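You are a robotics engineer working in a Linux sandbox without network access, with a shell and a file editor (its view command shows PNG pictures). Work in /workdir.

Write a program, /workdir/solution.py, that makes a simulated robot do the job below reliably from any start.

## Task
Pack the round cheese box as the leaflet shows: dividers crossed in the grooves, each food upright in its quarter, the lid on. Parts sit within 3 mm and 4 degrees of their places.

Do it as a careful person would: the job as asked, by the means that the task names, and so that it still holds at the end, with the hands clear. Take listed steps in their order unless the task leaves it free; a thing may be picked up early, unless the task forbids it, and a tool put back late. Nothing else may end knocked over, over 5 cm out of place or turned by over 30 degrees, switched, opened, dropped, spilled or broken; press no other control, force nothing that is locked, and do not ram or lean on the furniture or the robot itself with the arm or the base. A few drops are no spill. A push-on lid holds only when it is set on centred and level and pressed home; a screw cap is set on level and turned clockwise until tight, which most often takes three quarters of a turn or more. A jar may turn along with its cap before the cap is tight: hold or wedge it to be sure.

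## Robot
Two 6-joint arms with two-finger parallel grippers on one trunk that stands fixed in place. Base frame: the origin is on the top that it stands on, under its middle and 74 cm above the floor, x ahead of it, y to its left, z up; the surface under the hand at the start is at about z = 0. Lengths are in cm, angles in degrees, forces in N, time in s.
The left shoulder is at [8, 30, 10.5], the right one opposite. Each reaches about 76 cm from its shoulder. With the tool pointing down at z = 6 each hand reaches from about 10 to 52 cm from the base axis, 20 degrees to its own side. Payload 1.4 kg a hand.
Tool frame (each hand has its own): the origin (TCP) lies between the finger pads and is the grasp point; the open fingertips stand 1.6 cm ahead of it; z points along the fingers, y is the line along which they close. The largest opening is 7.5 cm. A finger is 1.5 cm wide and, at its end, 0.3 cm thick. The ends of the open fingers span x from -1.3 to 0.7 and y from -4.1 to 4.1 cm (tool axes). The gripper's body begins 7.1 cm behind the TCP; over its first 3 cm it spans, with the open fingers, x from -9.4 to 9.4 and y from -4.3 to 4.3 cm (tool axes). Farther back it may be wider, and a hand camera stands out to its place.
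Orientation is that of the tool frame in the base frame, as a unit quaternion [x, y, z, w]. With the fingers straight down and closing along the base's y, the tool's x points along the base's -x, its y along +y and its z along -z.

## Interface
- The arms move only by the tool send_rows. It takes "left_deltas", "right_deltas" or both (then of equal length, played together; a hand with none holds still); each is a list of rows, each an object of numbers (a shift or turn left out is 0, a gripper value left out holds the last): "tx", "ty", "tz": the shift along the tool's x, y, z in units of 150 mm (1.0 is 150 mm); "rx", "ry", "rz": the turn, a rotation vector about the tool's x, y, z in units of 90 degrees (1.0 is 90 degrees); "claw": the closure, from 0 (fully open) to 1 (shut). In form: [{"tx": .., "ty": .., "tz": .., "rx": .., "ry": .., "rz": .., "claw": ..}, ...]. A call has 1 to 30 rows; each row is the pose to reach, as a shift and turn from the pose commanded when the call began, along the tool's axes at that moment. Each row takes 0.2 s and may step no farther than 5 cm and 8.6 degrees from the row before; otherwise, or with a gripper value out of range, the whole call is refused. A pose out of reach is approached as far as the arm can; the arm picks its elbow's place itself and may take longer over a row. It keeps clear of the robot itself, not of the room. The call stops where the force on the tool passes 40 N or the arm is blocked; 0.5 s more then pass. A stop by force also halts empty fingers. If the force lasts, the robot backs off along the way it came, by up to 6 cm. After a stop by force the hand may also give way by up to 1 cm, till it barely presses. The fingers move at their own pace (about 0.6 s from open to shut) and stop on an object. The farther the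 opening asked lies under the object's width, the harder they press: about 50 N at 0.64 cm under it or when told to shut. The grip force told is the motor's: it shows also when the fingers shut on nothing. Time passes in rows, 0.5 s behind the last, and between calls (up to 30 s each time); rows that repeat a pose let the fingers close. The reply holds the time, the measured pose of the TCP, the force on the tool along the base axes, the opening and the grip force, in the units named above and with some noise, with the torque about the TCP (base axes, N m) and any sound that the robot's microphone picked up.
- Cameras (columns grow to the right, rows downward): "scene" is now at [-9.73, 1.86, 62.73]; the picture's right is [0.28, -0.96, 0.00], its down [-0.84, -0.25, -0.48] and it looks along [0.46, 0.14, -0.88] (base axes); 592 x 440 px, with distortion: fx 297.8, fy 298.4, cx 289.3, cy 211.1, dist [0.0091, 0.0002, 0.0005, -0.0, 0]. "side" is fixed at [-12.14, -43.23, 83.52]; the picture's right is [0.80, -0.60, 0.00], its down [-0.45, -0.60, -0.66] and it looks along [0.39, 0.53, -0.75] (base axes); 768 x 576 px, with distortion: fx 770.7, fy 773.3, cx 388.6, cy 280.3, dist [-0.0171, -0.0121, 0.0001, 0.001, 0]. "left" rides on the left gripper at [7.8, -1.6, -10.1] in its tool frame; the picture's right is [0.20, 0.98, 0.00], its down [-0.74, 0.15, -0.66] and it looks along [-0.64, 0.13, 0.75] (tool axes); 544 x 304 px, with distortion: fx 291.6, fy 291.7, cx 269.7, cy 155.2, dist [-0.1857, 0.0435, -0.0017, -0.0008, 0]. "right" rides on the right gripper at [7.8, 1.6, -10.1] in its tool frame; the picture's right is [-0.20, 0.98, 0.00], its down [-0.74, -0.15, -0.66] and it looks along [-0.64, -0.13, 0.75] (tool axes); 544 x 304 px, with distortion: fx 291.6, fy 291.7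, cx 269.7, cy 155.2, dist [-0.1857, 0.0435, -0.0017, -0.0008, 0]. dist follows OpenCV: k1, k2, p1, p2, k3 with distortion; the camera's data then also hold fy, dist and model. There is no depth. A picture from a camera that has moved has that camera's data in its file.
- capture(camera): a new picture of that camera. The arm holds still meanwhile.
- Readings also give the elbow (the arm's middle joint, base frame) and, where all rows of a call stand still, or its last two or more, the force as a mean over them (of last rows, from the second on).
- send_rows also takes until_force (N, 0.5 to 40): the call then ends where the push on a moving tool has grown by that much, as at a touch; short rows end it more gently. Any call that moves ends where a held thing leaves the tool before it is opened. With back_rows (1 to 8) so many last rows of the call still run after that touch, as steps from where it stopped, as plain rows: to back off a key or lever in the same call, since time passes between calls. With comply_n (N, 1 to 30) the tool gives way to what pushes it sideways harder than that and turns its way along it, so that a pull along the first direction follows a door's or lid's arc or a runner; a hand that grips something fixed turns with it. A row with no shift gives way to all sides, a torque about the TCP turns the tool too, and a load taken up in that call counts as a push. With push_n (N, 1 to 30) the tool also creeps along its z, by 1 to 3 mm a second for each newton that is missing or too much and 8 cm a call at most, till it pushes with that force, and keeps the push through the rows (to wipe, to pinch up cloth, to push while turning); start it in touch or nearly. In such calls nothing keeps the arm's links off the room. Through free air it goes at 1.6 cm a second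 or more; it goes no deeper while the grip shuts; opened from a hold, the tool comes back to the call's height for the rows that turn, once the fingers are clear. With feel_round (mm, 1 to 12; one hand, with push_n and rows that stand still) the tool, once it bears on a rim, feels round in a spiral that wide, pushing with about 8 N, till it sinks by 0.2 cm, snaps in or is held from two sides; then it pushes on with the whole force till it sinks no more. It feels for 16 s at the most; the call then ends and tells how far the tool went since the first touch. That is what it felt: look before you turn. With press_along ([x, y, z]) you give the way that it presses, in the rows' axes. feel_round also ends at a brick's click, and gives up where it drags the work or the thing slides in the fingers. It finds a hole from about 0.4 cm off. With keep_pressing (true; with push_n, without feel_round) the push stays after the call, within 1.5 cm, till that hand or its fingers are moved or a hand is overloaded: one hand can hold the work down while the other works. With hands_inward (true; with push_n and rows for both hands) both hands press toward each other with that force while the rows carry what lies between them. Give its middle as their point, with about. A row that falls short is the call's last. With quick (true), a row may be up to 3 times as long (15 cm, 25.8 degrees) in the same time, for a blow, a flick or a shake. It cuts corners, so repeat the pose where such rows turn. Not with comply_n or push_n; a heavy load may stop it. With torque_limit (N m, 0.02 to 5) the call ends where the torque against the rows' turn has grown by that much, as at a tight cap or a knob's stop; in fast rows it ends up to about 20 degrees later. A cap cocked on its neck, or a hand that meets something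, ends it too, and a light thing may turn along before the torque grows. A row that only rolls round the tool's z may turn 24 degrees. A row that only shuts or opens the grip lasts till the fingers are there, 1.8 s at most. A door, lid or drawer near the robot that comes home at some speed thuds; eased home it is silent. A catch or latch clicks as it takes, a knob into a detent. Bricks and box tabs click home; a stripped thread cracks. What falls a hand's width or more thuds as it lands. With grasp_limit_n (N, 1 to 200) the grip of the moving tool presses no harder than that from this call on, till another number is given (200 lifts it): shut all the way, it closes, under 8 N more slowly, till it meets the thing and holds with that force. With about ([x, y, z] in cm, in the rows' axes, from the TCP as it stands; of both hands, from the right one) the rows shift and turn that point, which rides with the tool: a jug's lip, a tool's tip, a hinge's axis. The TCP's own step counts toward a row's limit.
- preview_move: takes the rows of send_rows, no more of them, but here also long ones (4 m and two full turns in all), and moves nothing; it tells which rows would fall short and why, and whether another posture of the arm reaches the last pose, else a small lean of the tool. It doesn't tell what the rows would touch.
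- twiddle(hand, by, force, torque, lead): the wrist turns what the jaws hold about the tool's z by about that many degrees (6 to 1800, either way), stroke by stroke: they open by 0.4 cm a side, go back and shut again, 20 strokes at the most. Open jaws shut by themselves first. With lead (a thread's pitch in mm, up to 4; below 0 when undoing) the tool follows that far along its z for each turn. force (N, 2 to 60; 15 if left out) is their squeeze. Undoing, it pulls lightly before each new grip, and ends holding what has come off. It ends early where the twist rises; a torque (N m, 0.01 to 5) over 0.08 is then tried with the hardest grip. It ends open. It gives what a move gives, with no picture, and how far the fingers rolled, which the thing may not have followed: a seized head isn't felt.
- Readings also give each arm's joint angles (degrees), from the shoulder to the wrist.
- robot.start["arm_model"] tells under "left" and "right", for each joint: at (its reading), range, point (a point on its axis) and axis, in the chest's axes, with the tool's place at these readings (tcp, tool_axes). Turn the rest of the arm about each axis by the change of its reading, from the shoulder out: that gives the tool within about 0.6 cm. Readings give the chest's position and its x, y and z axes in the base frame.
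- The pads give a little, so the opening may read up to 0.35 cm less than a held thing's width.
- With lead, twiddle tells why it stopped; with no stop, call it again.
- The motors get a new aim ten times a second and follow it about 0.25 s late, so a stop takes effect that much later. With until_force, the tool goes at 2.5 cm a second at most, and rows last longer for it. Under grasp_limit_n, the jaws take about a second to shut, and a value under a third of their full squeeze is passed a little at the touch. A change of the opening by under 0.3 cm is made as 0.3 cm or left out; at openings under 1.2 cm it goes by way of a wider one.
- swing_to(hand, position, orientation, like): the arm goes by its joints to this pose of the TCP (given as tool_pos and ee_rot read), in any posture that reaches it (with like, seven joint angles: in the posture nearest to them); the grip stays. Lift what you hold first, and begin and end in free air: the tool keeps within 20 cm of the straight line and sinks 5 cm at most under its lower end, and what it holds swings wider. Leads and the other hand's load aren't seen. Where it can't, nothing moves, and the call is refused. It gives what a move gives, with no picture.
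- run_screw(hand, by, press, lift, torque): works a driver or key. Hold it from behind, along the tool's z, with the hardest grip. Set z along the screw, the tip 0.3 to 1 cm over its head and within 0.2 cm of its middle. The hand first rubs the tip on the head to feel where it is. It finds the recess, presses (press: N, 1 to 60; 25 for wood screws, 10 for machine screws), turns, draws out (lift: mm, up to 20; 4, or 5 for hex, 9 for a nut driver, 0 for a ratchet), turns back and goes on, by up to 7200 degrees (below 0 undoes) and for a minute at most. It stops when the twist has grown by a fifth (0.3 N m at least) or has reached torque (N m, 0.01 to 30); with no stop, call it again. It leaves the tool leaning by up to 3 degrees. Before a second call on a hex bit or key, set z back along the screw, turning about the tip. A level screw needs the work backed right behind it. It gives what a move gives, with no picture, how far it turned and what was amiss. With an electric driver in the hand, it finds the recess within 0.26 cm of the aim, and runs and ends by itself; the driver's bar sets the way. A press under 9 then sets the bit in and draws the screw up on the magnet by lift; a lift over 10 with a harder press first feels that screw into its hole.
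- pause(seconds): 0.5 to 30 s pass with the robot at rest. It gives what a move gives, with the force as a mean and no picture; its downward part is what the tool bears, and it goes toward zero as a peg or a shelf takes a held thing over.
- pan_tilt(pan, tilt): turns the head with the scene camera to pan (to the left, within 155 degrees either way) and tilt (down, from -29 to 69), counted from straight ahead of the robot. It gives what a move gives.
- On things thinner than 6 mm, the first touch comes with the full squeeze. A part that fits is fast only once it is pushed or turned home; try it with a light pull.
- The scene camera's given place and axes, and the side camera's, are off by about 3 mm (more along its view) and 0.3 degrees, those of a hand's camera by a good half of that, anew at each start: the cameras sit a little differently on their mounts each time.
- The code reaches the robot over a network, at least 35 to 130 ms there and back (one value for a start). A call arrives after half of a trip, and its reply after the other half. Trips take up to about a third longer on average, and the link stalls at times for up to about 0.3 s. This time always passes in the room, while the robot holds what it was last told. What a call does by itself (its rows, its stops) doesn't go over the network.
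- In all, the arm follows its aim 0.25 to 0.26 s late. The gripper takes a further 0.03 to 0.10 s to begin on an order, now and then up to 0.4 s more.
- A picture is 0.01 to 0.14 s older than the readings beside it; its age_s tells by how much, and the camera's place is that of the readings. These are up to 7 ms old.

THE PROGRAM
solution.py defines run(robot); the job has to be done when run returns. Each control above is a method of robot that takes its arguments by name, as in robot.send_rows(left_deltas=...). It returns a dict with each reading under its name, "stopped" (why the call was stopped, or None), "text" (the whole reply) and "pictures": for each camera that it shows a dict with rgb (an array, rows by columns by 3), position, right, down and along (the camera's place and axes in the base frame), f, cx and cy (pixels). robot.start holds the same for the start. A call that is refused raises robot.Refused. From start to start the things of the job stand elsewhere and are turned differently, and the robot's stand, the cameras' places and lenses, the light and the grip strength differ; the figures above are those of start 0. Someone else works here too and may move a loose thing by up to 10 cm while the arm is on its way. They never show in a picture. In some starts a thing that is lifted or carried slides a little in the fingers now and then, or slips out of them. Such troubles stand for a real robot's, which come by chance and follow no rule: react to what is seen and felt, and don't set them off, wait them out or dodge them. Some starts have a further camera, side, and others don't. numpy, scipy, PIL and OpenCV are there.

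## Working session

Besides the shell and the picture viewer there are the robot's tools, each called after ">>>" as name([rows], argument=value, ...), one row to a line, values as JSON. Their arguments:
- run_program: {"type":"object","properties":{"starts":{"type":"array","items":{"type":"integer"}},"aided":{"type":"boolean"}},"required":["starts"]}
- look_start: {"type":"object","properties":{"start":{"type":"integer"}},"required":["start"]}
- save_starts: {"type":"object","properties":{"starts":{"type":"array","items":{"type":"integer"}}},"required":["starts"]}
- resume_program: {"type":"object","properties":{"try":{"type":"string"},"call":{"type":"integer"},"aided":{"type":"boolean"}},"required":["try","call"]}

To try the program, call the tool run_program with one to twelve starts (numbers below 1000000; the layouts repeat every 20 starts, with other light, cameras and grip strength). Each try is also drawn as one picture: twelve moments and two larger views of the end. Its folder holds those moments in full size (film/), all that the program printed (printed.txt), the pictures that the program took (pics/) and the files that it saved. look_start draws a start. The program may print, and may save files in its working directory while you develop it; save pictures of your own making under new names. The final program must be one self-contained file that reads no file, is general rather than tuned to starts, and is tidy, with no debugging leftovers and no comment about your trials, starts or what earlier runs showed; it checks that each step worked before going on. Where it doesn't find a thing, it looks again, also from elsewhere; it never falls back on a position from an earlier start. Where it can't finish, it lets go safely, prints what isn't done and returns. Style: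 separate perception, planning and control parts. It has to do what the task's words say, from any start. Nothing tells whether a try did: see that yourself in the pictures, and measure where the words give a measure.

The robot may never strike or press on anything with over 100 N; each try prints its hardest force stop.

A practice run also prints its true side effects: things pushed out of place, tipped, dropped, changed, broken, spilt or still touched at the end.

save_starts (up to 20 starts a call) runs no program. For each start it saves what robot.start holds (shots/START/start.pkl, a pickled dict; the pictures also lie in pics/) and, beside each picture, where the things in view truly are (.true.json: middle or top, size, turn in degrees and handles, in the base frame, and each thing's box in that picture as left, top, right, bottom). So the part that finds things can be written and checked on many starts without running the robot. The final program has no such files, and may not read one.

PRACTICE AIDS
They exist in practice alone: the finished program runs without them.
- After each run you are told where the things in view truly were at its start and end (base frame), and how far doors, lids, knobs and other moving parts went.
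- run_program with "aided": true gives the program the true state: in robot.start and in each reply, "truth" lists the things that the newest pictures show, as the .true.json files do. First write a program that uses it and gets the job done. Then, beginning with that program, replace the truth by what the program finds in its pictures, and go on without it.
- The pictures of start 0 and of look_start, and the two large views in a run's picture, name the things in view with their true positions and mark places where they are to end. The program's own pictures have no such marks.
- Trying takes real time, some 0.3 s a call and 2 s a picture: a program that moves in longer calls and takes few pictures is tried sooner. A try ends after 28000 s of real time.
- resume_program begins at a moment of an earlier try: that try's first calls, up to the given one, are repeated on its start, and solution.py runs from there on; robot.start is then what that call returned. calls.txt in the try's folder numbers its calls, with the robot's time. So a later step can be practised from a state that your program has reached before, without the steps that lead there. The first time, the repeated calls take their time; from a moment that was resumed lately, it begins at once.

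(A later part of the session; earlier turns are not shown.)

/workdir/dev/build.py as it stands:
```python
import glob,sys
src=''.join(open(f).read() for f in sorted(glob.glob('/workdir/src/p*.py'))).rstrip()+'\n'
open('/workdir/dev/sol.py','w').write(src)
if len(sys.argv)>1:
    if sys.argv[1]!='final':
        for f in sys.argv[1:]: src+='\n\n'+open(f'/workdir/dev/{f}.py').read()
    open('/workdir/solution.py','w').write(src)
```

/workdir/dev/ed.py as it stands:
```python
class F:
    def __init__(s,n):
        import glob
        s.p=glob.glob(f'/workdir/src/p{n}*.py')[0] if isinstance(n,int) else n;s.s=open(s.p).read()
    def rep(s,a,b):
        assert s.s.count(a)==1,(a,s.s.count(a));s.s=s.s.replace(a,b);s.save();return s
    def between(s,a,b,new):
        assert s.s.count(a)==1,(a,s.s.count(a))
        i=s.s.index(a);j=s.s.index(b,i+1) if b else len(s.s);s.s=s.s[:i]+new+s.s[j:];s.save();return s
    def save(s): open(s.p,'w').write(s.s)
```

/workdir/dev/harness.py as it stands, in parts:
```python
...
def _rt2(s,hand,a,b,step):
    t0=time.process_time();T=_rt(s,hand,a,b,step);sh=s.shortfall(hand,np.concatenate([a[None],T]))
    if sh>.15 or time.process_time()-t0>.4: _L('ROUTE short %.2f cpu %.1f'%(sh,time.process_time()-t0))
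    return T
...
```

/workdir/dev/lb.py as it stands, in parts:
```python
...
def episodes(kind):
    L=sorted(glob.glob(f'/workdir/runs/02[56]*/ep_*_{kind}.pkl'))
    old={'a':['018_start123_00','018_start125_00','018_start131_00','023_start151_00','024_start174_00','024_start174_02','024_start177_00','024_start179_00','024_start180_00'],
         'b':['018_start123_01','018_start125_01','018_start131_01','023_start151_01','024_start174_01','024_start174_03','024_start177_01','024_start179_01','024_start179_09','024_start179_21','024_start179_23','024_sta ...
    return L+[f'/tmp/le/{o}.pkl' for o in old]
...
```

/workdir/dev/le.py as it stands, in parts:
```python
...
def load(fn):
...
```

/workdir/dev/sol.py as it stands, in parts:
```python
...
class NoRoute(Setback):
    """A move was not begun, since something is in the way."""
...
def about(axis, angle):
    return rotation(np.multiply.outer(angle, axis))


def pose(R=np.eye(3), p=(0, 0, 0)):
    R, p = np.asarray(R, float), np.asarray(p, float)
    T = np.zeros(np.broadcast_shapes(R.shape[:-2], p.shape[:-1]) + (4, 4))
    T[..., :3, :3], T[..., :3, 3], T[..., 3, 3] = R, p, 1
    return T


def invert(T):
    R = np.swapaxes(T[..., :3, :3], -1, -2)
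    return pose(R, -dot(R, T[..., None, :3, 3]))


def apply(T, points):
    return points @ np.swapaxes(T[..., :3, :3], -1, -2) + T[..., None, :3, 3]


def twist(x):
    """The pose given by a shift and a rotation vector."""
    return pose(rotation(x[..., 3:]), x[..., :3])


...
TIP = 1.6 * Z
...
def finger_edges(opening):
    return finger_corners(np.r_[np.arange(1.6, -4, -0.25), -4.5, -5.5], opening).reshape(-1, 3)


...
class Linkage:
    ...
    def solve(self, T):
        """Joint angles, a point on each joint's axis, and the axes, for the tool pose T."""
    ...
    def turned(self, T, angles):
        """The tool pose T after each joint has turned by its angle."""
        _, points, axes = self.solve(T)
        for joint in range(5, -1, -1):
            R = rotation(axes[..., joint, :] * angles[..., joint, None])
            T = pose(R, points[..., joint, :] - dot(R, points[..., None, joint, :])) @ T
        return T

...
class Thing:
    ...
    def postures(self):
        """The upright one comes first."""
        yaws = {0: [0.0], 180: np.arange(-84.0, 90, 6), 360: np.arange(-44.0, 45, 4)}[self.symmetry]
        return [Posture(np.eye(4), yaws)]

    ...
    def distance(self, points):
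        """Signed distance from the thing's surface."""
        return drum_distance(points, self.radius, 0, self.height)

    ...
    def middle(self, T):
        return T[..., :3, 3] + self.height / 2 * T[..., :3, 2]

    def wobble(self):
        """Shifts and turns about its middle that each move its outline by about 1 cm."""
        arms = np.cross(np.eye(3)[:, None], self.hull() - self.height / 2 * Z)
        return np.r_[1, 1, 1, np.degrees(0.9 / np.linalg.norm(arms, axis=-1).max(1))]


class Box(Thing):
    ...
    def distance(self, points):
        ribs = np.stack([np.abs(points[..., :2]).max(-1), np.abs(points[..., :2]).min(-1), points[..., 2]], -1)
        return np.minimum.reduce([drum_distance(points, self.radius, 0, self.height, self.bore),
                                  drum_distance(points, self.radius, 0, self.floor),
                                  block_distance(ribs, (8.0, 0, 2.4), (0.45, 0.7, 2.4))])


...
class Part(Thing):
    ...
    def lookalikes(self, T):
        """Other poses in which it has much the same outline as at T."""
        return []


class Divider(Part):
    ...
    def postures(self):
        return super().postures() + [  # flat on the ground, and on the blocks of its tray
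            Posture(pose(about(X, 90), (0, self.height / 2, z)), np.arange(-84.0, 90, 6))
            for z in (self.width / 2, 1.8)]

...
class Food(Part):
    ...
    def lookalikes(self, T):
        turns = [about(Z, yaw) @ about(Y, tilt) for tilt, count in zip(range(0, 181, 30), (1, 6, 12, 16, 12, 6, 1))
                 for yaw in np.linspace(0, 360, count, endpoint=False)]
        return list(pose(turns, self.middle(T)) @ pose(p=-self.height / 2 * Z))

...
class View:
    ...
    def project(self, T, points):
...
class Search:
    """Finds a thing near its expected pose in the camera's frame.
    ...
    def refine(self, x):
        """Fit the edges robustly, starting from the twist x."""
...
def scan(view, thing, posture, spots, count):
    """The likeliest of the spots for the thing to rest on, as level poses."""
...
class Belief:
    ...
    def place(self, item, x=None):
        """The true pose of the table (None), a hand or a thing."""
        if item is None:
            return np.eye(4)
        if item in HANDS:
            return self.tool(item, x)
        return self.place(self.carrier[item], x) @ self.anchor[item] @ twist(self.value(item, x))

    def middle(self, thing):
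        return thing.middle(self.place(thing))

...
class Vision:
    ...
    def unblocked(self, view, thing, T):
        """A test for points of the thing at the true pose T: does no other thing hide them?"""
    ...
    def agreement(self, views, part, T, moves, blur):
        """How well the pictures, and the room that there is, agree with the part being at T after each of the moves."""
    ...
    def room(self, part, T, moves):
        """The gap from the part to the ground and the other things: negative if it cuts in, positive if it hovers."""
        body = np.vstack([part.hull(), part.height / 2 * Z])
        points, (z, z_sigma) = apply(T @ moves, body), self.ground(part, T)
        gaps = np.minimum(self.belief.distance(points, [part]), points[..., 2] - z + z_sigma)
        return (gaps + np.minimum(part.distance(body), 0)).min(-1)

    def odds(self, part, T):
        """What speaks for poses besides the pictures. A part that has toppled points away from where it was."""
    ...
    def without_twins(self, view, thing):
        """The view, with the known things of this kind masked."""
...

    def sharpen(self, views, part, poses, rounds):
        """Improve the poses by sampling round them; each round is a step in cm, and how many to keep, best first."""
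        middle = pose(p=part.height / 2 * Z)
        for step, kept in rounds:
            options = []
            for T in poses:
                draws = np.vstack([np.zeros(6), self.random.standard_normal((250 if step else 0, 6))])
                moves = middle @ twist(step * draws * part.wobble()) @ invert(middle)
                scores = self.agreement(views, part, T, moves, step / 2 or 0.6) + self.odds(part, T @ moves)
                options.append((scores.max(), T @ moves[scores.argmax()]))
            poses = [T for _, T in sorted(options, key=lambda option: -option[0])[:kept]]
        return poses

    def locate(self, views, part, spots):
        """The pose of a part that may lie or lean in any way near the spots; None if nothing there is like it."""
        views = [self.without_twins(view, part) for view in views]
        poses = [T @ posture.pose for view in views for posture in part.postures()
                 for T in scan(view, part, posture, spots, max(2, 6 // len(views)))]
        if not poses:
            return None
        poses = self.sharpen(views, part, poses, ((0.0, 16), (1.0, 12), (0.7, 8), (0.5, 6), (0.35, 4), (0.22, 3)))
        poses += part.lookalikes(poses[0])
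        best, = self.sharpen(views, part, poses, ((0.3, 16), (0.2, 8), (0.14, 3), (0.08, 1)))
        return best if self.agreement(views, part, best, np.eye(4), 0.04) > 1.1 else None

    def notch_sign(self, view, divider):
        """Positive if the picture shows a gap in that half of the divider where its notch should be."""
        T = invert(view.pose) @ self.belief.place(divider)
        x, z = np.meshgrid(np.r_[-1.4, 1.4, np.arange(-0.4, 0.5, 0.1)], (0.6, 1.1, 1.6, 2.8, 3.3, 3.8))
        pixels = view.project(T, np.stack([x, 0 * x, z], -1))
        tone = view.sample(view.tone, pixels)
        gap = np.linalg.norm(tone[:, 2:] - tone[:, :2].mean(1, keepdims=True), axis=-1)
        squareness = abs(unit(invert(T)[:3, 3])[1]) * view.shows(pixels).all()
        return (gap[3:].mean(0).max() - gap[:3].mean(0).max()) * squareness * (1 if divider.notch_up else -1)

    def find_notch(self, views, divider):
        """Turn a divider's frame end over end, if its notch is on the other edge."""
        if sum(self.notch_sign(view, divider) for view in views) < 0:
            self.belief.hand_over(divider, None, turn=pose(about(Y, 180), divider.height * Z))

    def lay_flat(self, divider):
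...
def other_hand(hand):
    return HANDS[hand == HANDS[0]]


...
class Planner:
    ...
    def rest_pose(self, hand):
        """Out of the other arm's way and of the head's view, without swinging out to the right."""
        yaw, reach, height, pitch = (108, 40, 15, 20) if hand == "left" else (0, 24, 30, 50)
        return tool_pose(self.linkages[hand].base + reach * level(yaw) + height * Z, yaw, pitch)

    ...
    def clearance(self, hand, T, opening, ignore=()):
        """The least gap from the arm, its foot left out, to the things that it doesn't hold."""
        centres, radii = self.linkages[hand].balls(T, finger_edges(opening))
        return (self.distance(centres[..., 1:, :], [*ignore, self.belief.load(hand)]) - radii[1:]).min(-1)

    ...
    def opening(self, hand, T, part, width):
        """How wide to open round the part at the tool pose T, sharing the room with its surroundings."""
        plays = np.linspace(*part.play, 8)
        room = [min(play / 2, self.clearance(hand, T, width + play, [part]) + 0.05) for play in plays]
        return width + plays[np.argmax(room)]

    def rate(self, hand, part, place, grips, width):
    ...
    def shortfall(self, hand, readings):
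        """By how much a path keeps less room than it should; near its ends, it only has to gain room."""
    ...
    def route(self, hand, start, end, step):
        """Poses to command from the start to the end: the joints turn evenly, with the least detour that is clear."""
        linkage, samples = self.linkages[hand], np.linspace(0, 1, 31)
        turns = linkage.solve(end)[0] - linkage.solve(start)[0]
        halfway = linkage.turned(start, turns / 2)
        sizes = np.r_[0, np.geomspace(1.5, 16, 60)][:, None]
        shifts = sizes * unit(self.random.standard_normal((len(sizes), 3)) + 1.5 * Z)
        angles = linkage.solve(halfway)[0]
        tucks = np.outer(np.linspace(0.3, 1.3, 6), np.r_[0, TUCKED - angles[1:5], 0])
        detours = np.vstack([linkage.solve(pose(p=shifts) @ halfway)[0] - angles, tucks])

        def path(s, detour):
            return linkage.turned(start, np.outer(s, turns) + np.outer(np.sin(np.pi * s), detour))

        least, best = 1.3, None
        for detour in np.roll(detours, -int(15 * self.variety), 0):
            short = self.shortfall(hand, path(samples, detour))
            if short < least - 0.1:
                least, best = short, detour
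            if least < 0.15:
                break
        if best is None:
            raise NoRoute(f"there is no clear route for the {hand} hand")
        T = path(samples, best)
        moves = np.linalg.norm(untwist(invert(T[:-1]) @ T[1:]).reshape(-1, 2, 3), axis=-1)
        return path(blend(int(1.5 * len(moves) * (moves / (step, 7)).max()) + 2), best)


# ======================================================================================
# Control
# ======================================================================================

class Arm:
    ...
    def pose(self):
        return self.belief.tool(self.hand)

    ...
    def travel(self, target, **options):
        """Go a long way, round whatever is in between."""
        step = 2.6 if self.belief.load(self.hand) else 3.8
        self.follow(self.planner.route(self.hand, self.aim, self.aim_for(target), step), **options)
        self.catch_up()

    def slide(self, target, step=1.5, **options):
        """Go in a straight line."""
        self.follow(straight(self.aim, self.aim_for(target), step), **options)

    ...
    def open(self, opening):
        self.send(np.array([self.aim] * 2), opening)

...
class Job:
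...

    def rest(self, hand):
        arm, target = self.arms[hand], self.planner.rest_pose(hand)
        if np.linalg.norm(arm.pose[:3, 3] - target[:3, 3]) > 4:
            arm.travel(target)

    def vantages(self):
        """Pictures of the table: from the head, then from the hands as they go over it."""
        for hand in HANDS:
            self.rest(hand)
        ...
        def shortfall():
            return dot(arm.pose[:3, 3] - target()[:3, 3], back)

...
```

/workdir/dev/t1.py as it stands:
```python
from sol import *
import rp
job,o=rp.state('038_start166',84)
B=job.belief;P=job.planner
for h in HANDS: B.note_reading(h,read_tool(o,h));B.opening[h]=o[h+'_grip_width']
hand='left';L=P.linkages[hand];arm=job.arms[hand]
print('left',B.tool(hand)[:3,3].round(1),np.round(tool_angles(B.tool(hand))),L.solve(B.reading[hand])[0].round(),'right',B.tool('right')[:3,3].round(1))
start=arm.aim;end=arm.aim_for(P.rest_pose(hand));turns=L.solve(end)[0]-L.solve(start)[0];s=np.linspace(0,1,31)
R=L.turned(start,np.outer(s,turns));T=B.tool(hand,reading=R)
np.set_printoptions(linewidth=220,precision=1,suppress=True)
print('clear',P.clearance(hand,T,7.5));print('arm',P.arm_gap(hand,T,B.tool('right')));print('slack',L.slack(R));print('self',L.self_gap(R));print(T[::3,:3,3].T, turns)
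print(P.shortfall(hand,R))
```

```bash
cd /workdir/dev; cat > e_c.py <<'E'
from ed import F
F(3).between('''        def path(s, detour):''','''        T = path(samples, best)''','''        def path(s, detour):
            return linkage.turned(start, np.outer(s, turns) + np.sin(np.pi * np.outer(s, (1, 2))) @ detour)

        def candidates():
            """Simple swerves, the mildest first; failing those, ever new changes to the best so far."""
            yield from (np.array([swerve, 0 * swerve]) for swerve in np.roll(swerves, -int(15 * self.variety), 0))
            for _ in range(200):
                if least > 0.6:
                    yield best + self.random.normal(0, 8, best.shape)

        least, best = np.inf, None
        for detour in candidates():
            short = self.shortfall(hand, path(samples, detour))
            if short < least - 0.1:
                least, best = short, detour
            if least < 0.15:
                break
        if least > 1.2:
            raise NoRoute(f"there is no clear route for the {hand} hand")
''').rep("detours = np.vstack([linkage.solve(pose(p=shifts)","swerves = np.vstack([linkage.solve(pose(p=shifts)")
F(3).rep('''        room = [min(play / 2, self.clearance(hand, T, width + play, [part]) + 0.05) for play in plays]
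        return width + plays[np.argmax(room)]
''','''        gaps = np.minimum.accumulate([self.clearance(hand, T, width + play, [part]) for play in plays])
        return width + plays[np.minimum(plays / 2, gaps + 0.05).argmax()]
''')
F(5).rep('''    def rest(self, hand):
        arm, target = self.arms[hand], self.planner.rest_pose(hand)
        if np.linalg.norm(arm.pose[:3, 3] - target[:3, 3]) > 4:
            arm.travel(target)
''','''    def rest(self, hand):
        """Take the hand out of the way; the other one goes first if it has to."""
        try:
            self.arms[hand].retire()
        except NoRoute:
            self.arms[other_hand(hand)].retire()
            self.arms[hand].retire()
''')
F(4).rep('''    def slide(self, target, step=1.5, **options):''','''    def retire(self):
        target = self.planner.rest_pose(self.hand)
        if np.linalg.norm(self.pose[:3, 3] - target[:3, 3]) > 4:
            self.travel(target)

    def slide(self, target, step=1.5, **options):''')
E
python e_c.py; python build.py; cat >> t1.py <<'E'
import time
for k in range(5):
    t=time.process_time()
    try:
        R=P.route(hand,start,end,3.8);print(len(R),P.shortfall(hand,np.concatenate([start[None],R])),time.process_time()-t);print(R[::4,:3,3].T)
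    except NoRoute as e: print(e,time.process_time()-t)
E
python t1.py | tail -22
```

```text
 [17.9 19.5 20.7 21.6 22.  22.1 21.6 20.7 19.2 17.3 14.9]] [177.9  77.8 -51.2 -11.9 -19.5  24.7]
4.613944270494222
56 0.34120468775195434 1.723734219
[[13.4 13.3 13.2 13.1 13.5 16.  20.7 24.2 23.  17.9 11.3  4.3 -1.8 -5.8]
 [20.2 20.6 21.5 22.8 23.8 25.  28.3 35.9 45.5 54.  60.8 65.8 68.5 69.5]
 [18.4 19.1 20.7 22.5 23.8 24.  22.1 17.8 12.5  8.7  7.8  9.5 12.5 14.8]]
60 0.3755129498862259 1.4089777940000001
[[13.4 13.7 14.3 15.2 16.6 19.  21.9 24.2 24.1 20.8 14.8  7.8  1.4 -3.4 -6.2]
 [20.2 20.7 21.9 23.5 25.6 28.8 34.2 42.2 51.5 60.3 66.8 70.1 70.9 70.5 69.8]
 [18.4 18.7 19.5 20.8 22.6 25.  27.7 30.1 31.2 30.1 27.1 23.2 19.6 17.1 15.7]]
39 0.3678131713465464 1.1903135230000004
[[13.4 15.1 17.6 19.6 21.2 20.1 14.6  6.3 -1.5 -6.2]
 [20.2 21.8 25.8 31.6 39.6 50.3 60.4 66.7 69.2 69.6]
 [18.5 20.7 24.8 29.1 31.4 30.3 26.6 22.  18.1 15.7]]
79 0.0 1.9584804170000005
[[13.4 13.3 13.1 12.8 12.7 13.1 14.5 17.2 21.1 24.5 25.6 23.6 19.2 14.2  9.4  5.   1.  -2.5 -5.1 -6.6]
 [20.1 19.9 19.6 19.2 18.9 18.9 19.4 20.7 23.8 29.5 37.3 45.2 51.9 56.9 60.8 63.9 66.4 68.1 69.2 69.6]
 [18.4 19.3 21.3 24.1 27.4 30.6 33.3 34.8 35.  33.9 31.8 29.4 26.9 24.5 22.3 20.3 18.5 17.  16.  15.4]]
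52 0.6214328256201789 1.1263532699999992
[[13.4 14.6 16.7 18.3 18.4 17.4 15.8 13.2  9.4  4.9  0.4 -3.5 -6.2]
 [20.2 21.  23.3 27.5 32.7 37.9 43.5 49.6 55.5 60.7 64.9 67.8 69.3]
 [18.4 19.8 22.7 26.3 29.5 31.2 30.9 28.9 25.8 22.6 19.7 17.3 15.8]]
```

```bash
cd /workdir/dev; cat > e_c.py <<'E'
from ed import F
F(2).rep('''        for box in self.belief.carrier:
            if isinstance(box, Box) and thing in self.belief.dropped:
                over = np.linalg.norm(spots - self.belief.place(box)[:3, 3], axis=1) < box.radius
                spots = np.vstack([spots, spots[over] + box.rib_top * Z])
        return spots
''','''        if thing in self.belief.dropped:
            spots = np.vstack([spots, spots[self.over_box(spots)] + Box.rib_top * Z])
        return spots

    def over_box(self, points):
        box = next(thing for thing in self.belief.carrier if isinstance(thing, Box))
        return np.linalg.norm((points - self.belief.middle(box))[..., :2], axis=-1) < box.bore
''').rep('''        if inset < -1 or not isinstance(thing, Part):
            return 0, 0.02
''','''        if not isinstance(thing, Part):
            return 0, 0.02
        if inset < -1:
            return Box.floor * self.over_box(thing.middle(T)), 0.02
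''')
F(3).rep('''            shut = self.distance(apply(T, finger_edges(width + 0.1)[::3]), [part]).min(-1)
''','''            between = np.outer(np.linspace(-0.5, 0.5, 30) * (width + 1), Y) + TIP / 2
            shut = self.distance(apply(T, np.vstack([finger_edges(width + 0.1)[::3], between])), [part]).min(-1)
''')
E
python e_c.py; python build.py; grep -n "def missing" -A4 ../src/p5*.py; ls /tmp/le | grep 038; cat le.py
```

```text
100:    def missing(self):
101-        return [thing for thing in (self.box, self.leaflet, *self.parts)
102-                if thing in self.belief.lost or thing not in self.belief.carrier]
103-
104-    def find(self, view, thing):
038_start160_00.pkl
038_start160_01.pkl
038_start160_02.pkl
038_start160_03.pkl
038_start160_04.pkl
038_start161_00.pkl
038_start161_01.pkl
038_start161_02.pkl
038_start161_03.pkl
038_start161_04.pkl
038_start161_05.pkl
038_start161_06.pkl
038_start161_07.pkl
038_start161_08.pkl
038_start161_09.pkl
038_start161_10.pkl
038_start161_11.pkl
038_start161_12.pkl
038_start161_13.pkl
038_start161_14.pkl
038_start161_15.pkl
038_start161_16.pkl
038_start161_17.pkl
038_start161_18.pkl
038_start161_19.pkl
038_start161_20.pkl
038_start163_00.pkl
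038_start163_01.pkl
038_start163_02.pkl
038_start163_03.pkl
038_start164_00.pkl
038_start164_01.pkl
038_start164_02.pkl
038_start164_03.pkl
038_start164_04.pkl
038_start164_05.pkl
038_start164_06.pkl
038_start164_07.pkl
038_start164_08.pkl
038_start164_09.pkl
038_start164_10.pkl
038_start164_11.pkl
038_start164_12.pkl
038_start164_13.pkl
038_start164_14.pkl
038_start164_15.pkl
038_start164_16.pkl
038_start165_00.pkl
038_start165_01.pkl
038_start165_02.pkl
038_start165_03.pkl
038_start165_04.pkl
038_start165_05.pkl
038_start165_06.pkl
038_start165_07.pkl
038_start165_08.pkl
038_start165_09.pkl
038_start165_10.pkl
038_start165_11.pkl
038_start165_12.pkl
038_start165_13.pkl
038_start165_14.pkl
038_start165_15.pkl
038_start165_16.pkl
038_start165_17.pkl
038_start165_18.pkl
038_start165_19.pkl
038_start165_20.pkl
038_start165_21.pkl
038_start165_22.pkl
038_start165_23.pkl
038_start165_24.pkl
038_start165_25.pkl
038_start165_26.pkl
038_start165_27.pkl
038_start165_28.pkl
038_start165_29.pkl
038_start165_30.pkl
038_start165_31.pkl
038_start165_32.pkl
038_start165_33.pkl
038_start165_34.pkl
038_start165_35.pkl
038_start165_36.pkl
038_start165_37.pkl
038_start165_38.pkl
038_start165_39.pkl
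038_start165_40.pkl
038_start165_41.pkl
038_start165_42.pkl
038_start165_43.pkl
038_start165_44.pkl
038_start165_45.pkl
038_start165_46.pkl
038_start165_47.pkl
038_start165_48.pkl
038_start165_49.pkl
038_start165_50.pkl
038_start165_51.pkl
038_start165_52.pkl
038_start165_53.pkl
038_start165_54.pkl
038_start165_55.pkl
038_start165_56.pkl
038_start165_57.pkl
038_start165_58.pkl
038_start165_59.pkl
038_start165_60.pkl
038_start165_61.pkl
038_start165_62.pkl
038_start165_63.pkl
038_start165_64.pkl
038_start165_65.pkl
"dump every Vision.locate call of runs as an episode: python le.py RUN..."
import pickle,sys,copy,os,numpy as np,sol
class Stop(BaseException): pass
TN={'cheddar':'waxed cheddar truckle','crackers':'cracker stack','goat cheese':'herb goat cheese','jar':'fig chutney jar','lid':'round box lid'}
def dump(run):
    log=pickle.load(open(f'/workdir/runs/{run}/log.pkl','rb'))
    src=open(f'/workdir/runs/{run}/solution.py').read();code=src.split('# ---------------- dev harness')[0]
    ns={'_L':lambda *a:0,'_sn':lambda t:t.name,'_v':lambda *a:'','_Dev':type('D',(),{'log':log})};exec(code,ns)
    if "open('log.pkl','wb'))" in src: exec(src.split("open('log.pkl','wb'))")[1],ns)
    class R:
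        start=log[0][2];i=0
        class Refused(Exception): pass
        def __getattr__(s,n):
            if n.startswith('__'): raise AttributeError
            def g(**k):
                if R.i+1>=len(log): raise Stop
                R.i+=1
                if log[R.i][0]!=n: print('diverged',R.i);raise Stop
                return log[R.i][2]
            return g
    ns['print']=lambda *a:0
    V=ns['Vision'];f=V.locate;v0=V.view;cnt=[0]
    def view(s,c,p):
        v=v0(s,c,p);v.rgb=p['rgb'];return v
    V.view=view
    def g(s,views,part,spots,*a):
        truth=None
        for n,k,o in log[R.i::-1]:
            for x in o.get('truth') or []:
                if truth is None and (x['name']==TN.get(part.name)): truth=x
        J,vs,p=copy.deepcopy((job,views,part))
        for o in [J,J.belief,J.vision,J.planner,J.box,J.leaflet,*J.parts,*J.arms.values(),*J.belief.linkages.values(),*J.belief.trays,*getattr(J.belief,'racks',[]),*vs]:
            o.__class__=getattr(sol,type(o).__name__)
            if hasattr(o,'robot'): o.robot=None
        for k in ('_rnd','_todo','_cnt'): vars(J).pop(k,0)
        for v in vs: v.light=v.tone=v.burnt=None
        pickle.dump((J,vs,p,spots,truth),open(f'/tmp/le/{run}_{cnt[0]:02d}.pkl','wb'));cnt[0]+=1
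        return f(s,views,part,spots,*a)
    V.locate=g
    job=ns['_Dev'].job=ns['Job'](R())
    try: job.run()
    except (Stop,Exception) as e: print(run,repr(e)[:80])
    print(run,cnt[0])
def load(fn):
    J,vs,p,spots,truth=pickle.load(open(fn,'rb'))
    for old,new in zip(J.parts,sol.leaflet_steps()): vars(old).update(vars(new))
    for v in vs:
        w=sol.View(v.camera,dict(rgb=v.rgb,f=v.focal[0],fy=v.focal[1],cx=v.centre[0],cy=v.centre[1],dist=v.distortion,position=[0,0,0],right=[1,0,0],down=[0,1,0],along=[0,0,1]))
        for k,a in vars(w).items():
            if vars(v).get(k) is None: setattr(v,k,a)
    if not hasattr(J.belief,'lost_along'):
        if not hasattr(J.belief,'lost_at'): J.belief.lost_at={p:J.belief.middle(p)}
        J.belief.lost_along={k:v[None] for k,v in J.belief.lost_at.items()};J.belief.seen_at={}
    J.vision.tried={}
    return J,vs,p,spots,truth
if __name__=='__main__':
    for r in sys.argv[1:]: dump(r)
```

```bash
cd /workdir/dev; cat > e_c.py <<'E'
from ed import F
F(2).rep('''        box = next(thing for thing in self.belief.carrier if isinstance(thing, Box))
        return np.linalg.norm((points - self.belief.middle(box))[..., :2], axis=-1) < box.bore
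''','''        over = np.zeros(points.shape[:-1], bool)
        for thing in self.belief.carrier:
            if isinstance(thing, Box):
                over |= np.linalg.norm((points - self.belief.middle(thing))[..., :2], axis=-1) < thing.bore
        return over
''')
E
python e_c.py; python build.py; pgrep -af le.py; cat > t3.py <<'E'
import le,sys,glob,numpy as np,pickle
for f in sorted(glob.glob('/tmp/le/038_*')):
    J,vs,p,spots,t=pickle.load(open(f,'rb'))
    if len(vs)>1: print(f[17:-4],p.name,len(vs),t and (t['centre'],t['tilt'],t['yaw']), J.belief.middle(J.box).round(1))
E
python t3.py
```

```text
160_01 cheddar 5 ([33.7, 12.0, 2.4], 0, -80.0) [28.3 14.9  2.8]
161_01 cheddar 5 ([35.5, 7.8, 2.7], 91, -72.0) [31.2 10.2  2.8]
161_03 cheddar 5 ([35.5, 7.8, 2.7], 91, -78.0) [31.2 10.1  2.8]
161_05 cheddar 5 ([35.7, 7.6, 2.7], 91, -85.0) [31.2 10.1  2.8]
161_11 cheddar 5 ([36.5, 7.4, 2.7], 91, -78.0) [31.2 10.   2.8]
161_12 cheddar 5 ([36.5, 7.4, 2.7], 91, -78.0) [31.2 10.   2.8]
161_13 cheddar 5 ([36.5, 7.4, 2.7], 91, -78.0) [31.2 10.1  2.8]
161_14 cheddar 5 ([36.5, 7.4, 2.7], 91, -78.0) [31.2 10.1  2.8]
161_15 cheddar 5 ([36.5, 7.4, 2.7], 91, -78.0) [31.2 10.1  2.8]
161_17 cheddar 5 ([36.5, 7.6, 2.7], 91, -81.0) [31.2 10.1  2.8]
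161_18 cheddar 5 ([36.5, 7.6, 2.7], 91, -81.0) [31.2 10.1  2.8]
161_20 cheddar 5 ([36.5, 7.6, 2.7], 91, -81.0) [31.3 10.   2.8]
163_01 goat cheese 5 ([28.2, 14.2, 2.5], 91, -100.0) [31.5 10.   2.8]
163_03 goat cheese 5 ([28.2, 14.2, 2.5], 91, -100.0) [31.4 10.   2.8]
164_01 cheddar 5 ([29.7, 11.6, 2.4], 0, -66.0) [27.3 16.7  2.8]
164_02 cheddar 5 ([29.7, 11.6, 2.4], 0, -66.0) [27.3 16.7  2.8]
164_04 cheddar 5 ([28.7, 13.4, 2.4], 0, -80.0) [27.6 19.4  2.8]
164_06 cheddar 5 ([28.7, 13.7, 2.4], 0, -80.0) [27.5 19.5  2.8]
164_08 cheddar 5 ([27.7, 15.6, 2.4], 0, -106.0) [28.4 21.8  2.8]
164_10 cheddar 5 ([28.0, 16.5, 2.4], 0, -111.0) [29.  22.5  2.8]
164_12 cheddar 5 ([28.7, 17.5, 2.4], 0, -117.0) [30.  23.4  2.8]
164_14 cheddar 5 ([29.4, 18.1, 2.4], 0, -118.0) [30.1 23.4  2.7]
164_15 cheddar 5 ([29.4, 18.1, 2.4], 0, -118.0) [30.2 23.5  2.7]
164_16 cheddar 5 ([29.4, 18.1, 2.4], 0, -118.0) [30.2 23.5  2.7]
165_01 cheddar 5 ([34.8, 4.1, 2.7], 91, -97.0) [32.9  9.8  2.8]
165_03 cheddar 5 ([35.1, 5.5, 2.7], 91, -94.0) [32.9  9.7  2.8]
165_05 cheddar 5 ([35.1, 5.5, 2.7], 91, -94.0) [32.9  9.6  2.8]
165_07 cheddar 5 ([35.1, 5.5, 2.7], 91, -94.0) [33.   9.6  2.8]
165_09 cheddar 5 ([35.3, 6.8, 2.7], 91, -105.0) [33.   9.6  2.8]
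```

```bash
cd /workdir/dev; cat > t4.py <<'E'
import le,sys,numpy as np,cv2
from sol import *
rows=[]
for e in sys.argv[1:]:
    J,vs,p,spots,t=le.load(f'/tmp/le/038_start{e}.pkl');B,V=J.belief,J.vision
    c=np.array(t['centre'],float);row=[]
    for v in vs:
        W=invert(v.pose);q=v.project(W,c[None])[0];r=4.6*v.focal[0]/np.linalg.norm(c-v.pose[:3,3]);s=130/r
        M=np.array([[s,0,130-s*q[0]],[0,s,130-s*q[1]]]);row.append(cv2.warpAffine(v.rgb[...,::-1].copy(),M,(260,260),flags=cv2.INTER_CUBIC))
    rows.append(np.hstack(row))
cv2.imwrite('m0.png',np.vstack(rows))
E
python t4.py 161_01 165_01 163_01 160_01 164_01
```

```text
(no output)
```

View /workdir/dev/m0.png

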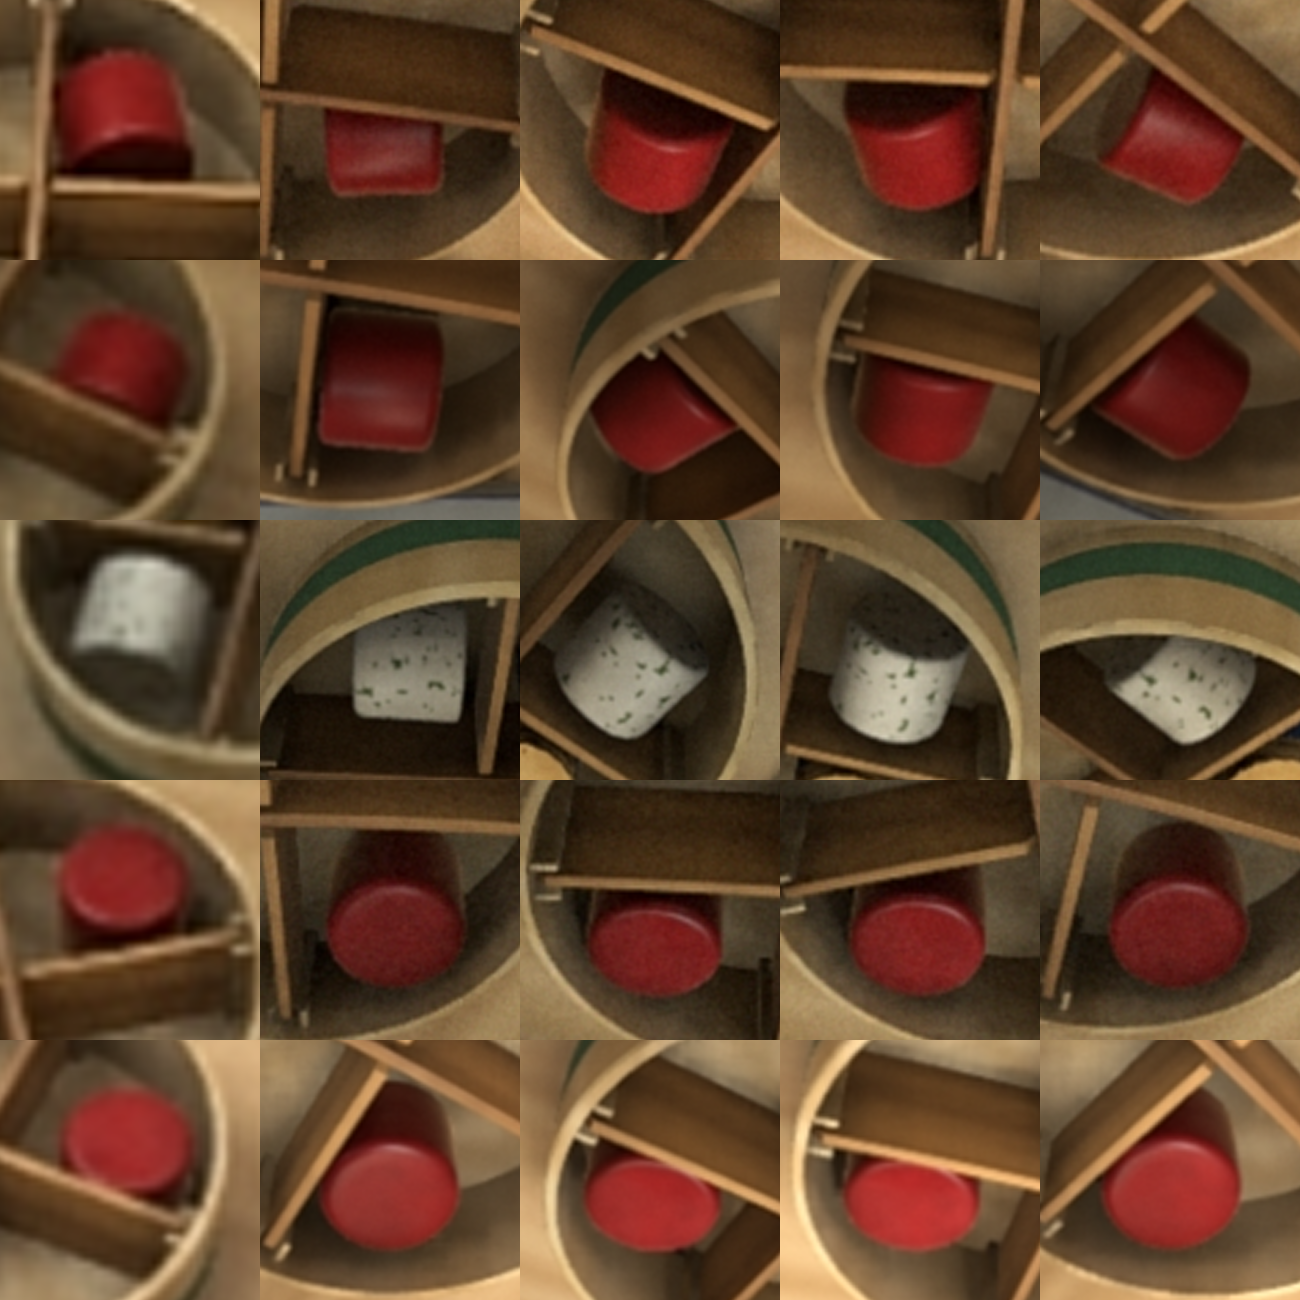

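```bash
cd /workdir/dev; cat > t2.py <<'E'
import le,sys,time,numpy as np
from sol import *
def exact(V,vs,p,T):
    out=[]
    for v in vs:
        fit=Search(v,p,invert(v.pose)@T,np.diag((0.12*p.wobble())**2),V.unblocked(v,p,T)).refine(np.zeros(6))
        out.append((fit.edges_found,fit.edges_seen) if fit else (0,0))
    o=np.array(out);return '%.2f'%np.average(o[:,0],weights=o[:,1]),o[:,0].round(2)
for e in sys.argv[1:]:
    J,vs,p,spots,t=le.load(f'/tmp/le/038_start{e}.pkl');B,V=J.belief,J.vision
    t0=time.process_time();T=V.locate(vs,p,spots);I=np.eye(4)[None];print('cpu %.1f'%(time.process_time()-t0))
    def rep(n,T): print(e,n,p.middle(T).round(1),T[:3,2].round(2),'agree %.2f %.2f odds %.2f room %.2f'%(V.agreement(vs,p,T,I,.04)[0],V.agreement(vs,p,T,I,.15)[0],V.odds(p,T[None])[0],V.room(p,T,I)[0]),*exact(V,vs,p,T))
    rep('found',T)
    for a,tilt in ((0,90),(45,90),(90,90),(135,90),(0,0)):
        R=about(Z,t['yaw']+a)@about(Y,tilt);T=pose(R,t['centre'])@pose(p=-p.height/2*Z)
        T,=V.sharpen(vs,p,[T],((.3,1),(.2,1),(.14,1),(.08,1)));rep('try  ',T)
E
python t2.py 161_01 165_01 163_01 160_01 164_01
```

```text
cpu 6.6
161_01 found [35.4  8.1  2.4] [0.04 0.04 1.  ] agree 1.46 1.46 odds 0.05 room -0.03 0.60 [0.74 0.65 0.69 0.56 0.32]
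161_01 try   [35.4  8.   3. ] [ 0.28 -0.96 -0.07] agree 1.40 1.41 odds -0.00 room 0.13 0.49 [0.41 0.55 0.49 0.44 0.58]
161_01 try   [35.6  8.4  2.7] [ 0.97 -0.24  0.01] agree 1.30 1.31 odds 0.03 room -0.09 0.42 [0.4  0.53 0.45 0.31 0.42]
161_01 try   [35.4  8.   3. ] [ 0.94  0.32 -0.07] agree 1.47 1.47 odds 0.04 room -0.09 0.77 [0.65 0.72 0.84 0.76 0.87]
161_01 try   [35.   8.4  3.1] [0.54 0.84 0.08] agree 1.28 1.28 odds 0.05 room -0.03 0.42 [0.5  0.34 0.51 0.45 0.31]
161_01 try   [35.4  8.1  2.5] [ 0.06 -0.03  1.  ] agree 1.46 1.46 odds 0.05 room 0.02 0.60 [0.79 0.57 0.74 0.53 0.34]
cpu 6.5
165_01 found [34.5  4.5  2.4] [-0.03 -0.02  1.  ] agree 1.44 1.44 odds 0.06 room -0.06 0.65 [0.84 0.63 0.55 0.77 0.44]
165_01 try   [34.3  4.4  3.4] [ 0.01 -1.    0.02] agree 1.39 1.41 odds 0.06 room -0.09 0.44 [0.64 0.38 0.39 0.39 0.4 ]
165_01 try   [34.5  4.3  2.9] [ 0.42 -0.9   0.07] agree 1.31 1.34 odds 0.06 room -0.08 0.33 [0.53 0.34 0.29 0.25 0.23]
165_01 try   [34.6  4.4  2.9] [ 1.    0.04 -0.07] agree 1.45 1.45 odds 0.05 room -0.00 0.67 [0.84 0.52 0.86 0.83 0.49]
165_01 try   [34.6  4.3  2.9] [ 0.92  0.39 -0.08] agree 1.34 1.36 odds 0.03 room -0.10 0.44 [0.72 0.33 0.52 0.45 0.27]
165_01 try   [34.5  4.6  2.4] [ 0.01 -0.03  1.  ] agree 1.44 1.44 odds 0.06 room -0.05 0.62 [0.81 0.57 0.57 0.72 0.43]
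cpu 7.4
163_01 found [28.9 14.1  2.3] [ 0.04 -0.04  1.  ] agree 1.47 1.49 odds 0.06 room -0.08 0.46 [0.57 0.39 0.45 0.48 0.36]
163_01 try   [29.  13.7  2.9] [-0.03 -1.   -0.07] agree 1.29 1.31 odds 0.06 room 0.21 0.45 [0.4  0.48 0.47 0.53 0.39]
163_01 try   [29.4 13.8  2.7] [ 0.44 -0.9   0.01] agree 1.28 1.30 odds 0.05 room -0.05 0.42 [0.35 0.5  0.47 0.34 0.5 ]
163_01 try   [28.8 13.9  2.6] [ 1.   -0.1  -0.01] agree 1.39 1.40 odds 0.02 room -0.02 0.85 [0.76 0.92 0.87 0.83 0.92]
163_01 try   [28.7 14.2  2.7] [0.64 0.77 0.05] agree 1.20 1.22 odds 0.04 room -0.03 0.44 [0.45 0.32 0.47 0.42 0.53]
163_01 try   [29.  14.1  2.3] [ 0.07 -0.03  1.  ] agree 1.47 1.48 odds 0.06 room -0.10 0.50 [0.59 0.45 0.46 0.55 0.41]
cpu 6.9
160_01 found [33.8 12.3  2.6] [-0.01  0.05  1.  ] agree 1.58 1.58 odds 0.05 room 0.03 0.84 [0.77 0.77 0.97 0.95 0.81]
160_01 try   [33.7 12.4  2.8] [ 0.28 -0.96 -0.03] agree 1.50 1.51 odds 0.04 room -0.10 0.52 [0.61 0.66 0.43 0.46 0.41]
160_01 try   [34.  12.2  2.8] [ 0.76 -0.65 -0.09] agree 1.46 1.48 odds 0.04 room -0.09 0.51 [0.55 0.36 0.62 0.44 0.6 ]
160_01 try   [33.7 12.3  2.7] [ 0.93  0.37 -0.04] agree 1.48 1.49 odds 0.03 room -0.10 0.65 [0.82 0.49 0.76 0.79 0.55]
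160_01 try   [33.9 12.2  2.7] [ 0.68  0.74 -0.02] agree 1.49 1.50 odds 0.01 room -0.10 0.52 [0.7  0.44 0.62 0.45 0.44]
160_01 try   [33.8 12.2  2.6] [ 0.02 -0.07  1.  ] agree 1.58 1.58 odds 0.05 room -0.03 0.81 [0.77 0.82 0.84 0.76 0.83]
cpu 6.7
164_01 found [29.6 11.8  2.6] [-0.01  0.09  1.  ] agree 1.52 1.52 odds 0.06 room 0.02 0.88 [0.78 0.87 0.9  0.93 0.95]
164_01 try   [29.6 11.7  2.8] [ 0.47 -0.88 -0.07] agree 1.48 1.49 odds 0.01 room -0.10 0.56 [0.58 0.61 0.43 0.52 0.61]
164_01 try   [29.4 11.7  2.9] [ 0.9  -0.42 -0.08] agree 1.41 1.41 odds -0.01 room -0.06 0.45 [0.55 0.36 0.34 0.51 0.47]
164_01 try   [29.7 11.5  2.7] [ 0.79  0.61 -0.05] agree 1.45 1.46 odds 0.02 room -0.13 0.53 [0.76 0.57 0.53 0.52 0.31]
164_01 try   [29.7 11.8  2.7] [0.14 0.99 0.06] agree 1.43 1.43 odds 0.04 room -0.11 0.43 [0.63 0.45 0.39 0.4  0.26]
164_01 try   [29.6 11.6  2.5] [-0.07  0.04  1.  ] agree 1.51 1.51 odds 0.06 room -0.05 0.83 [0.76 0.74 0.86 0.93 0.89]
```

```bash
cd /workdir/dev; cat lb.py; ls /tmp/le | grep -v 038 | wc -l
```

```text
"bench of locate: python lb.py a|b [filter]"
import le,glob,sol,numpy as np,sys,time,re
from multiprocessing import Pool
from sol import *
def episodes(kind):
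    L=sorted(glob.glob(f'/workdir/runs/02[56]*/ep_*_{kind}.pkl'))
    old={'a':['018_start123_00','018_start125_00','018_start131_00','023_start151_00','024_start174_00','024_start174_02','024_start177_00','024_start179_00','024_start180_00'],
         'b':['018_start123_01','018_start125_01','018_start131_01','023_start151_01','024_start174_01','024_start174_03','024_start177_01','024_start179_01','024_start179_09','024_start179_21','024_start179_23','024_start179_25','024_start180_01']+['024_start179_%02d'%k for k in (3,5,7,11,13,15,17,19)]}[kind]
    return L+[f'/tmp/le/{o}.pkl' for o in old]
def short(fn): return re.sub(r'.*/(\d+)_start(\d+)(/ep)?_(\w+).pkl',r'\2_\4',fn)
def one(fn):
    J,vs,p,spots,t=le.load(fn);B,V=J.belief,J.vision;t0=time.process_time()
    if len(vs)>1:
        m=B.middle(p);spots=V.spots(p);spots=spots[np.linalg.norm((spots-m)[:,:2],axis=1)<6]
    else: spots=V.spots(p)
    V.mistaken=[];T=V.locate(vs,p,spots);r=T is not None and V.adopt(vs[-1],p,T)
    T0=T;e=B.middle(p)-t['centre'];ti=tilt_of(B.place(p));tt=t['tilt']
    dt=abs(ti-tt) if p.name=='jar' else abs(min(ti,180-ti)-min(tt,180-tt))
    if 60<tt<120 and 60<ti<120: dt=max(dt,abs(wrap(heading(B.place(p)[:3,2])-t['yaw']-90,180)) if abs(tt-90)<3 else 0)
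    ok=r and (np.linalg.norm(e)<2.5 if len(vs)==1 else np.linalg.norm(e)<1.2 and dt<11)
    T=B.place(p);sc=V.agreement(vs,p,T,np.eye(4)[None],.04)[0]
    return ok,'%-16s %-5s true %s yaw%4.0f tilt%3d  %s'%(short(fn),'' if ok else 'BAD',t['centre'],t['yaw'],tt,'err %s tilt %.0f axis %.0f'%(np.round(e,1),ti,heading(B.place(p)[:3,2])) if r else 'DENIED' if T0 is not None else 'NOT FOUND')+' score %.2f %.1fs'%(sc,time.process_time()-t0)
if __name__=='__main__':
    L=[f for f in episodes(sys.argv[1]) if len(sys.argv)<3 or sys.argv[2]=='all' or re.search(sys.argv[2],short(f))]
    R=Pool(2).map(one,L,1)
    for ok,s in R:
        if not ok or len(sys.argv)>2: print(s)
    print(sum(r[0] for r in R),'of',len(R))
79
```

```bash
cd /workdir/dev; cat > e_c.py <<'E'
from ed import F
F(2).between('''    def sharpen(self, views''','''    def notch_sign(''','''    def sharpen(self, views, part, poses, rounds):
        """Improve the poses by sampling round them; each round is a step in cm, and how many unlike ones to keep."""
        middle = pose(p=part.height / 2 * Z)
        for step, kept in rounds:
            options = []
            for T in poses:
                draws = np.vstack([np.zeros(6), self.random.standard_normal((250 if step else 0, 6))])
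                moves = middle @ twist(step * draws * part.wobble()) @ invert(middle)
                scores = self.agreement(views, part, T, moves, step / 2 or 0.6) + self.odds(part, T @ moves)
                options.append((scores.max(), T @ moves[scores.argmax()]))
            poses = []
            for _, T in sorted(options, key=lambda option: -option[0]):
                if len(poses) < kept and all(np.abs(T - better)[:3, 2:].max() > 0.3 for better in poses):
                    poses.append(T)
        return poses

    def exactness(self, views, part, T):
        """The share of the part's edges that the pictures show to within a pixel, when it is at about T."""
        for size in (0.2, 0.1):
            fits = []
            for view in views:
                spread = np.diag(np.square(size * part.wobble()))
                fit = Search(view, part, invert(view.pose) @ T, spread, self.unblocked(view, part, T)).refine(np.zeros(6))
                if fit:
                    T, fits = view.pose @ fit.pose, fits + [fit]
        return sum(fit.edges_found * fit.edges_seen for fit in fits) / (sum(fit.edges_seen for fit in fits) + 10)

    def locate(self, views, part, spots):
        """The pose of a part that may lie or lean in any way near the spots; None if nothing there is like it."""
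        views = [self.without_twins(view, part) for view in views]
        poses = [T @ posture.pose for view in views for posture in part.postures()
                 for T in scan(view, part, posture, spots, max(2, 6 // len(views)))]
        if not poses:
            return None
        poses = self.sharpen(views, part, poses, ((0.0, 16), (1.0, 12), (0.7, 8), (0.5, 6), (0.35, 4), (0.22, 3)))
        poses += part.lookalikes(poses[0])
        poses = np.array(self.sharpen(views, part, poses, ((0.3, 16), (0.2, 10), (0.14, 6), (0.08, 6))))
        agreements = np.array([self.agreement(views, part, T, np.eye(4), 0.04) for T in poses])
        best = np.argmax(agreements + self.odds(part, poses) + [self.exactness(views, part, T) / 2 for T in poses])
        return poses[best] if agreements[best] > 1.1 else None

''')
F('/workdir/dev/lb.py').rep("""def episodes(kind):
""","""def episodes(kind):
    if kind=='c': return ['/tmp/le/038_start%s.pkl'%e for e in '161_01 161_03 161_11 161_17 165_01 165_03 165_05 165_09 163_01 163_03 160_01 164_01 164_02 164_04'.split()]
""")
E
python e_c.py; python build.py; export OMP_NUM_THREADS=1; time python lb.py c all
```

```text
161_01                 true [35.5, 7.8, 2.7] yaw -72 tilt 91  err [-0.3  0.3  0. ] tilt 93 axis 17 score 1.33 8.3s
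161_03           BAD   true [35.5, 7.8, 2.7] yaw -78 tilt 91  err [-0.1  0.3 -0.4] tilt 0 axis -173 score 1.42 8.7s
161_11                 true [36.5, 7.4, 2.7] yaw -78 tilt 91  err [-0.7  0.2  0. ] tilt 92 axis 11 score 1.38 8.5s
161_17                 true [36.5, 7.6, 2.7] yaw -81 tilt 91  err [-0.6  0.1 -0.2] tilt 93 axis 8 score 1.25 8.4s
165_01                 true [34.8, 4.1, 2.7] yaw -97 tilt 91  err [-0.4  0.6  0.3] tilt 88 axis 174 score 1.36 8.5s
165_03           BAD   true [35.1, 5.5, 2.7] yaw -94 tilt 91  err [-0.4  1.2 -0. ] tilt 87 axis 177 score 1.25 8.6s
165_05           BAD   true [35.1, 5.5, 2.7] yaw -94 tilt 91  err [-0.4  1.1 -0. ] tilt 91 axis 177 score 1.30 8.5s
165_09           BAD   true [35.3, 6.8, 2.7] yaw-105 tilt 91  err [-0.4  0.  -0.4] tilt 0 axis 111 score 1.40 8.5s
163_01                 true [28.2, 14.2, 2.5] yaw-100 tilt 91  err [ 0.7 -0.3  0. ] tilt 91 axis 176 score 1.37 9.2s
163_03                 true [28.2, 14.2, 2.5] yaw-100 tilt 91  err [ 0.7 -0.3 -0. ] tilt 92 axis 175 score 1.28 9.2s
160_01                 true [33.7, 12.0, 2.4] yaw -80 tilt  0  err [ 0.1  0.3 -0.1] tilt 0 axis 48 score 1.57 8.3s
164_01                 true [29.7, 11.6, 2.4] yaw -66 tilt  0  err [-0.1  0.2 -0.1] tilt 0 axis 55 score 1.51 8.4s
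164_02                 true [29.7, 11.6, 2.4] yaw -66 tilt  0  err [-0.1  0.2 -0.1] tilt 0 axis 67 score 1.49 8.4s
164_04                 true [28.7, 13.4, 2.4] yaw -80 tilt  0  err [-0.1  0.1 -0. ] tilt 0 axis 56 score 1.45 8.2s
10 of 14
real	1m1.479s
user	2m0.565s
sys	0m0.182s
```

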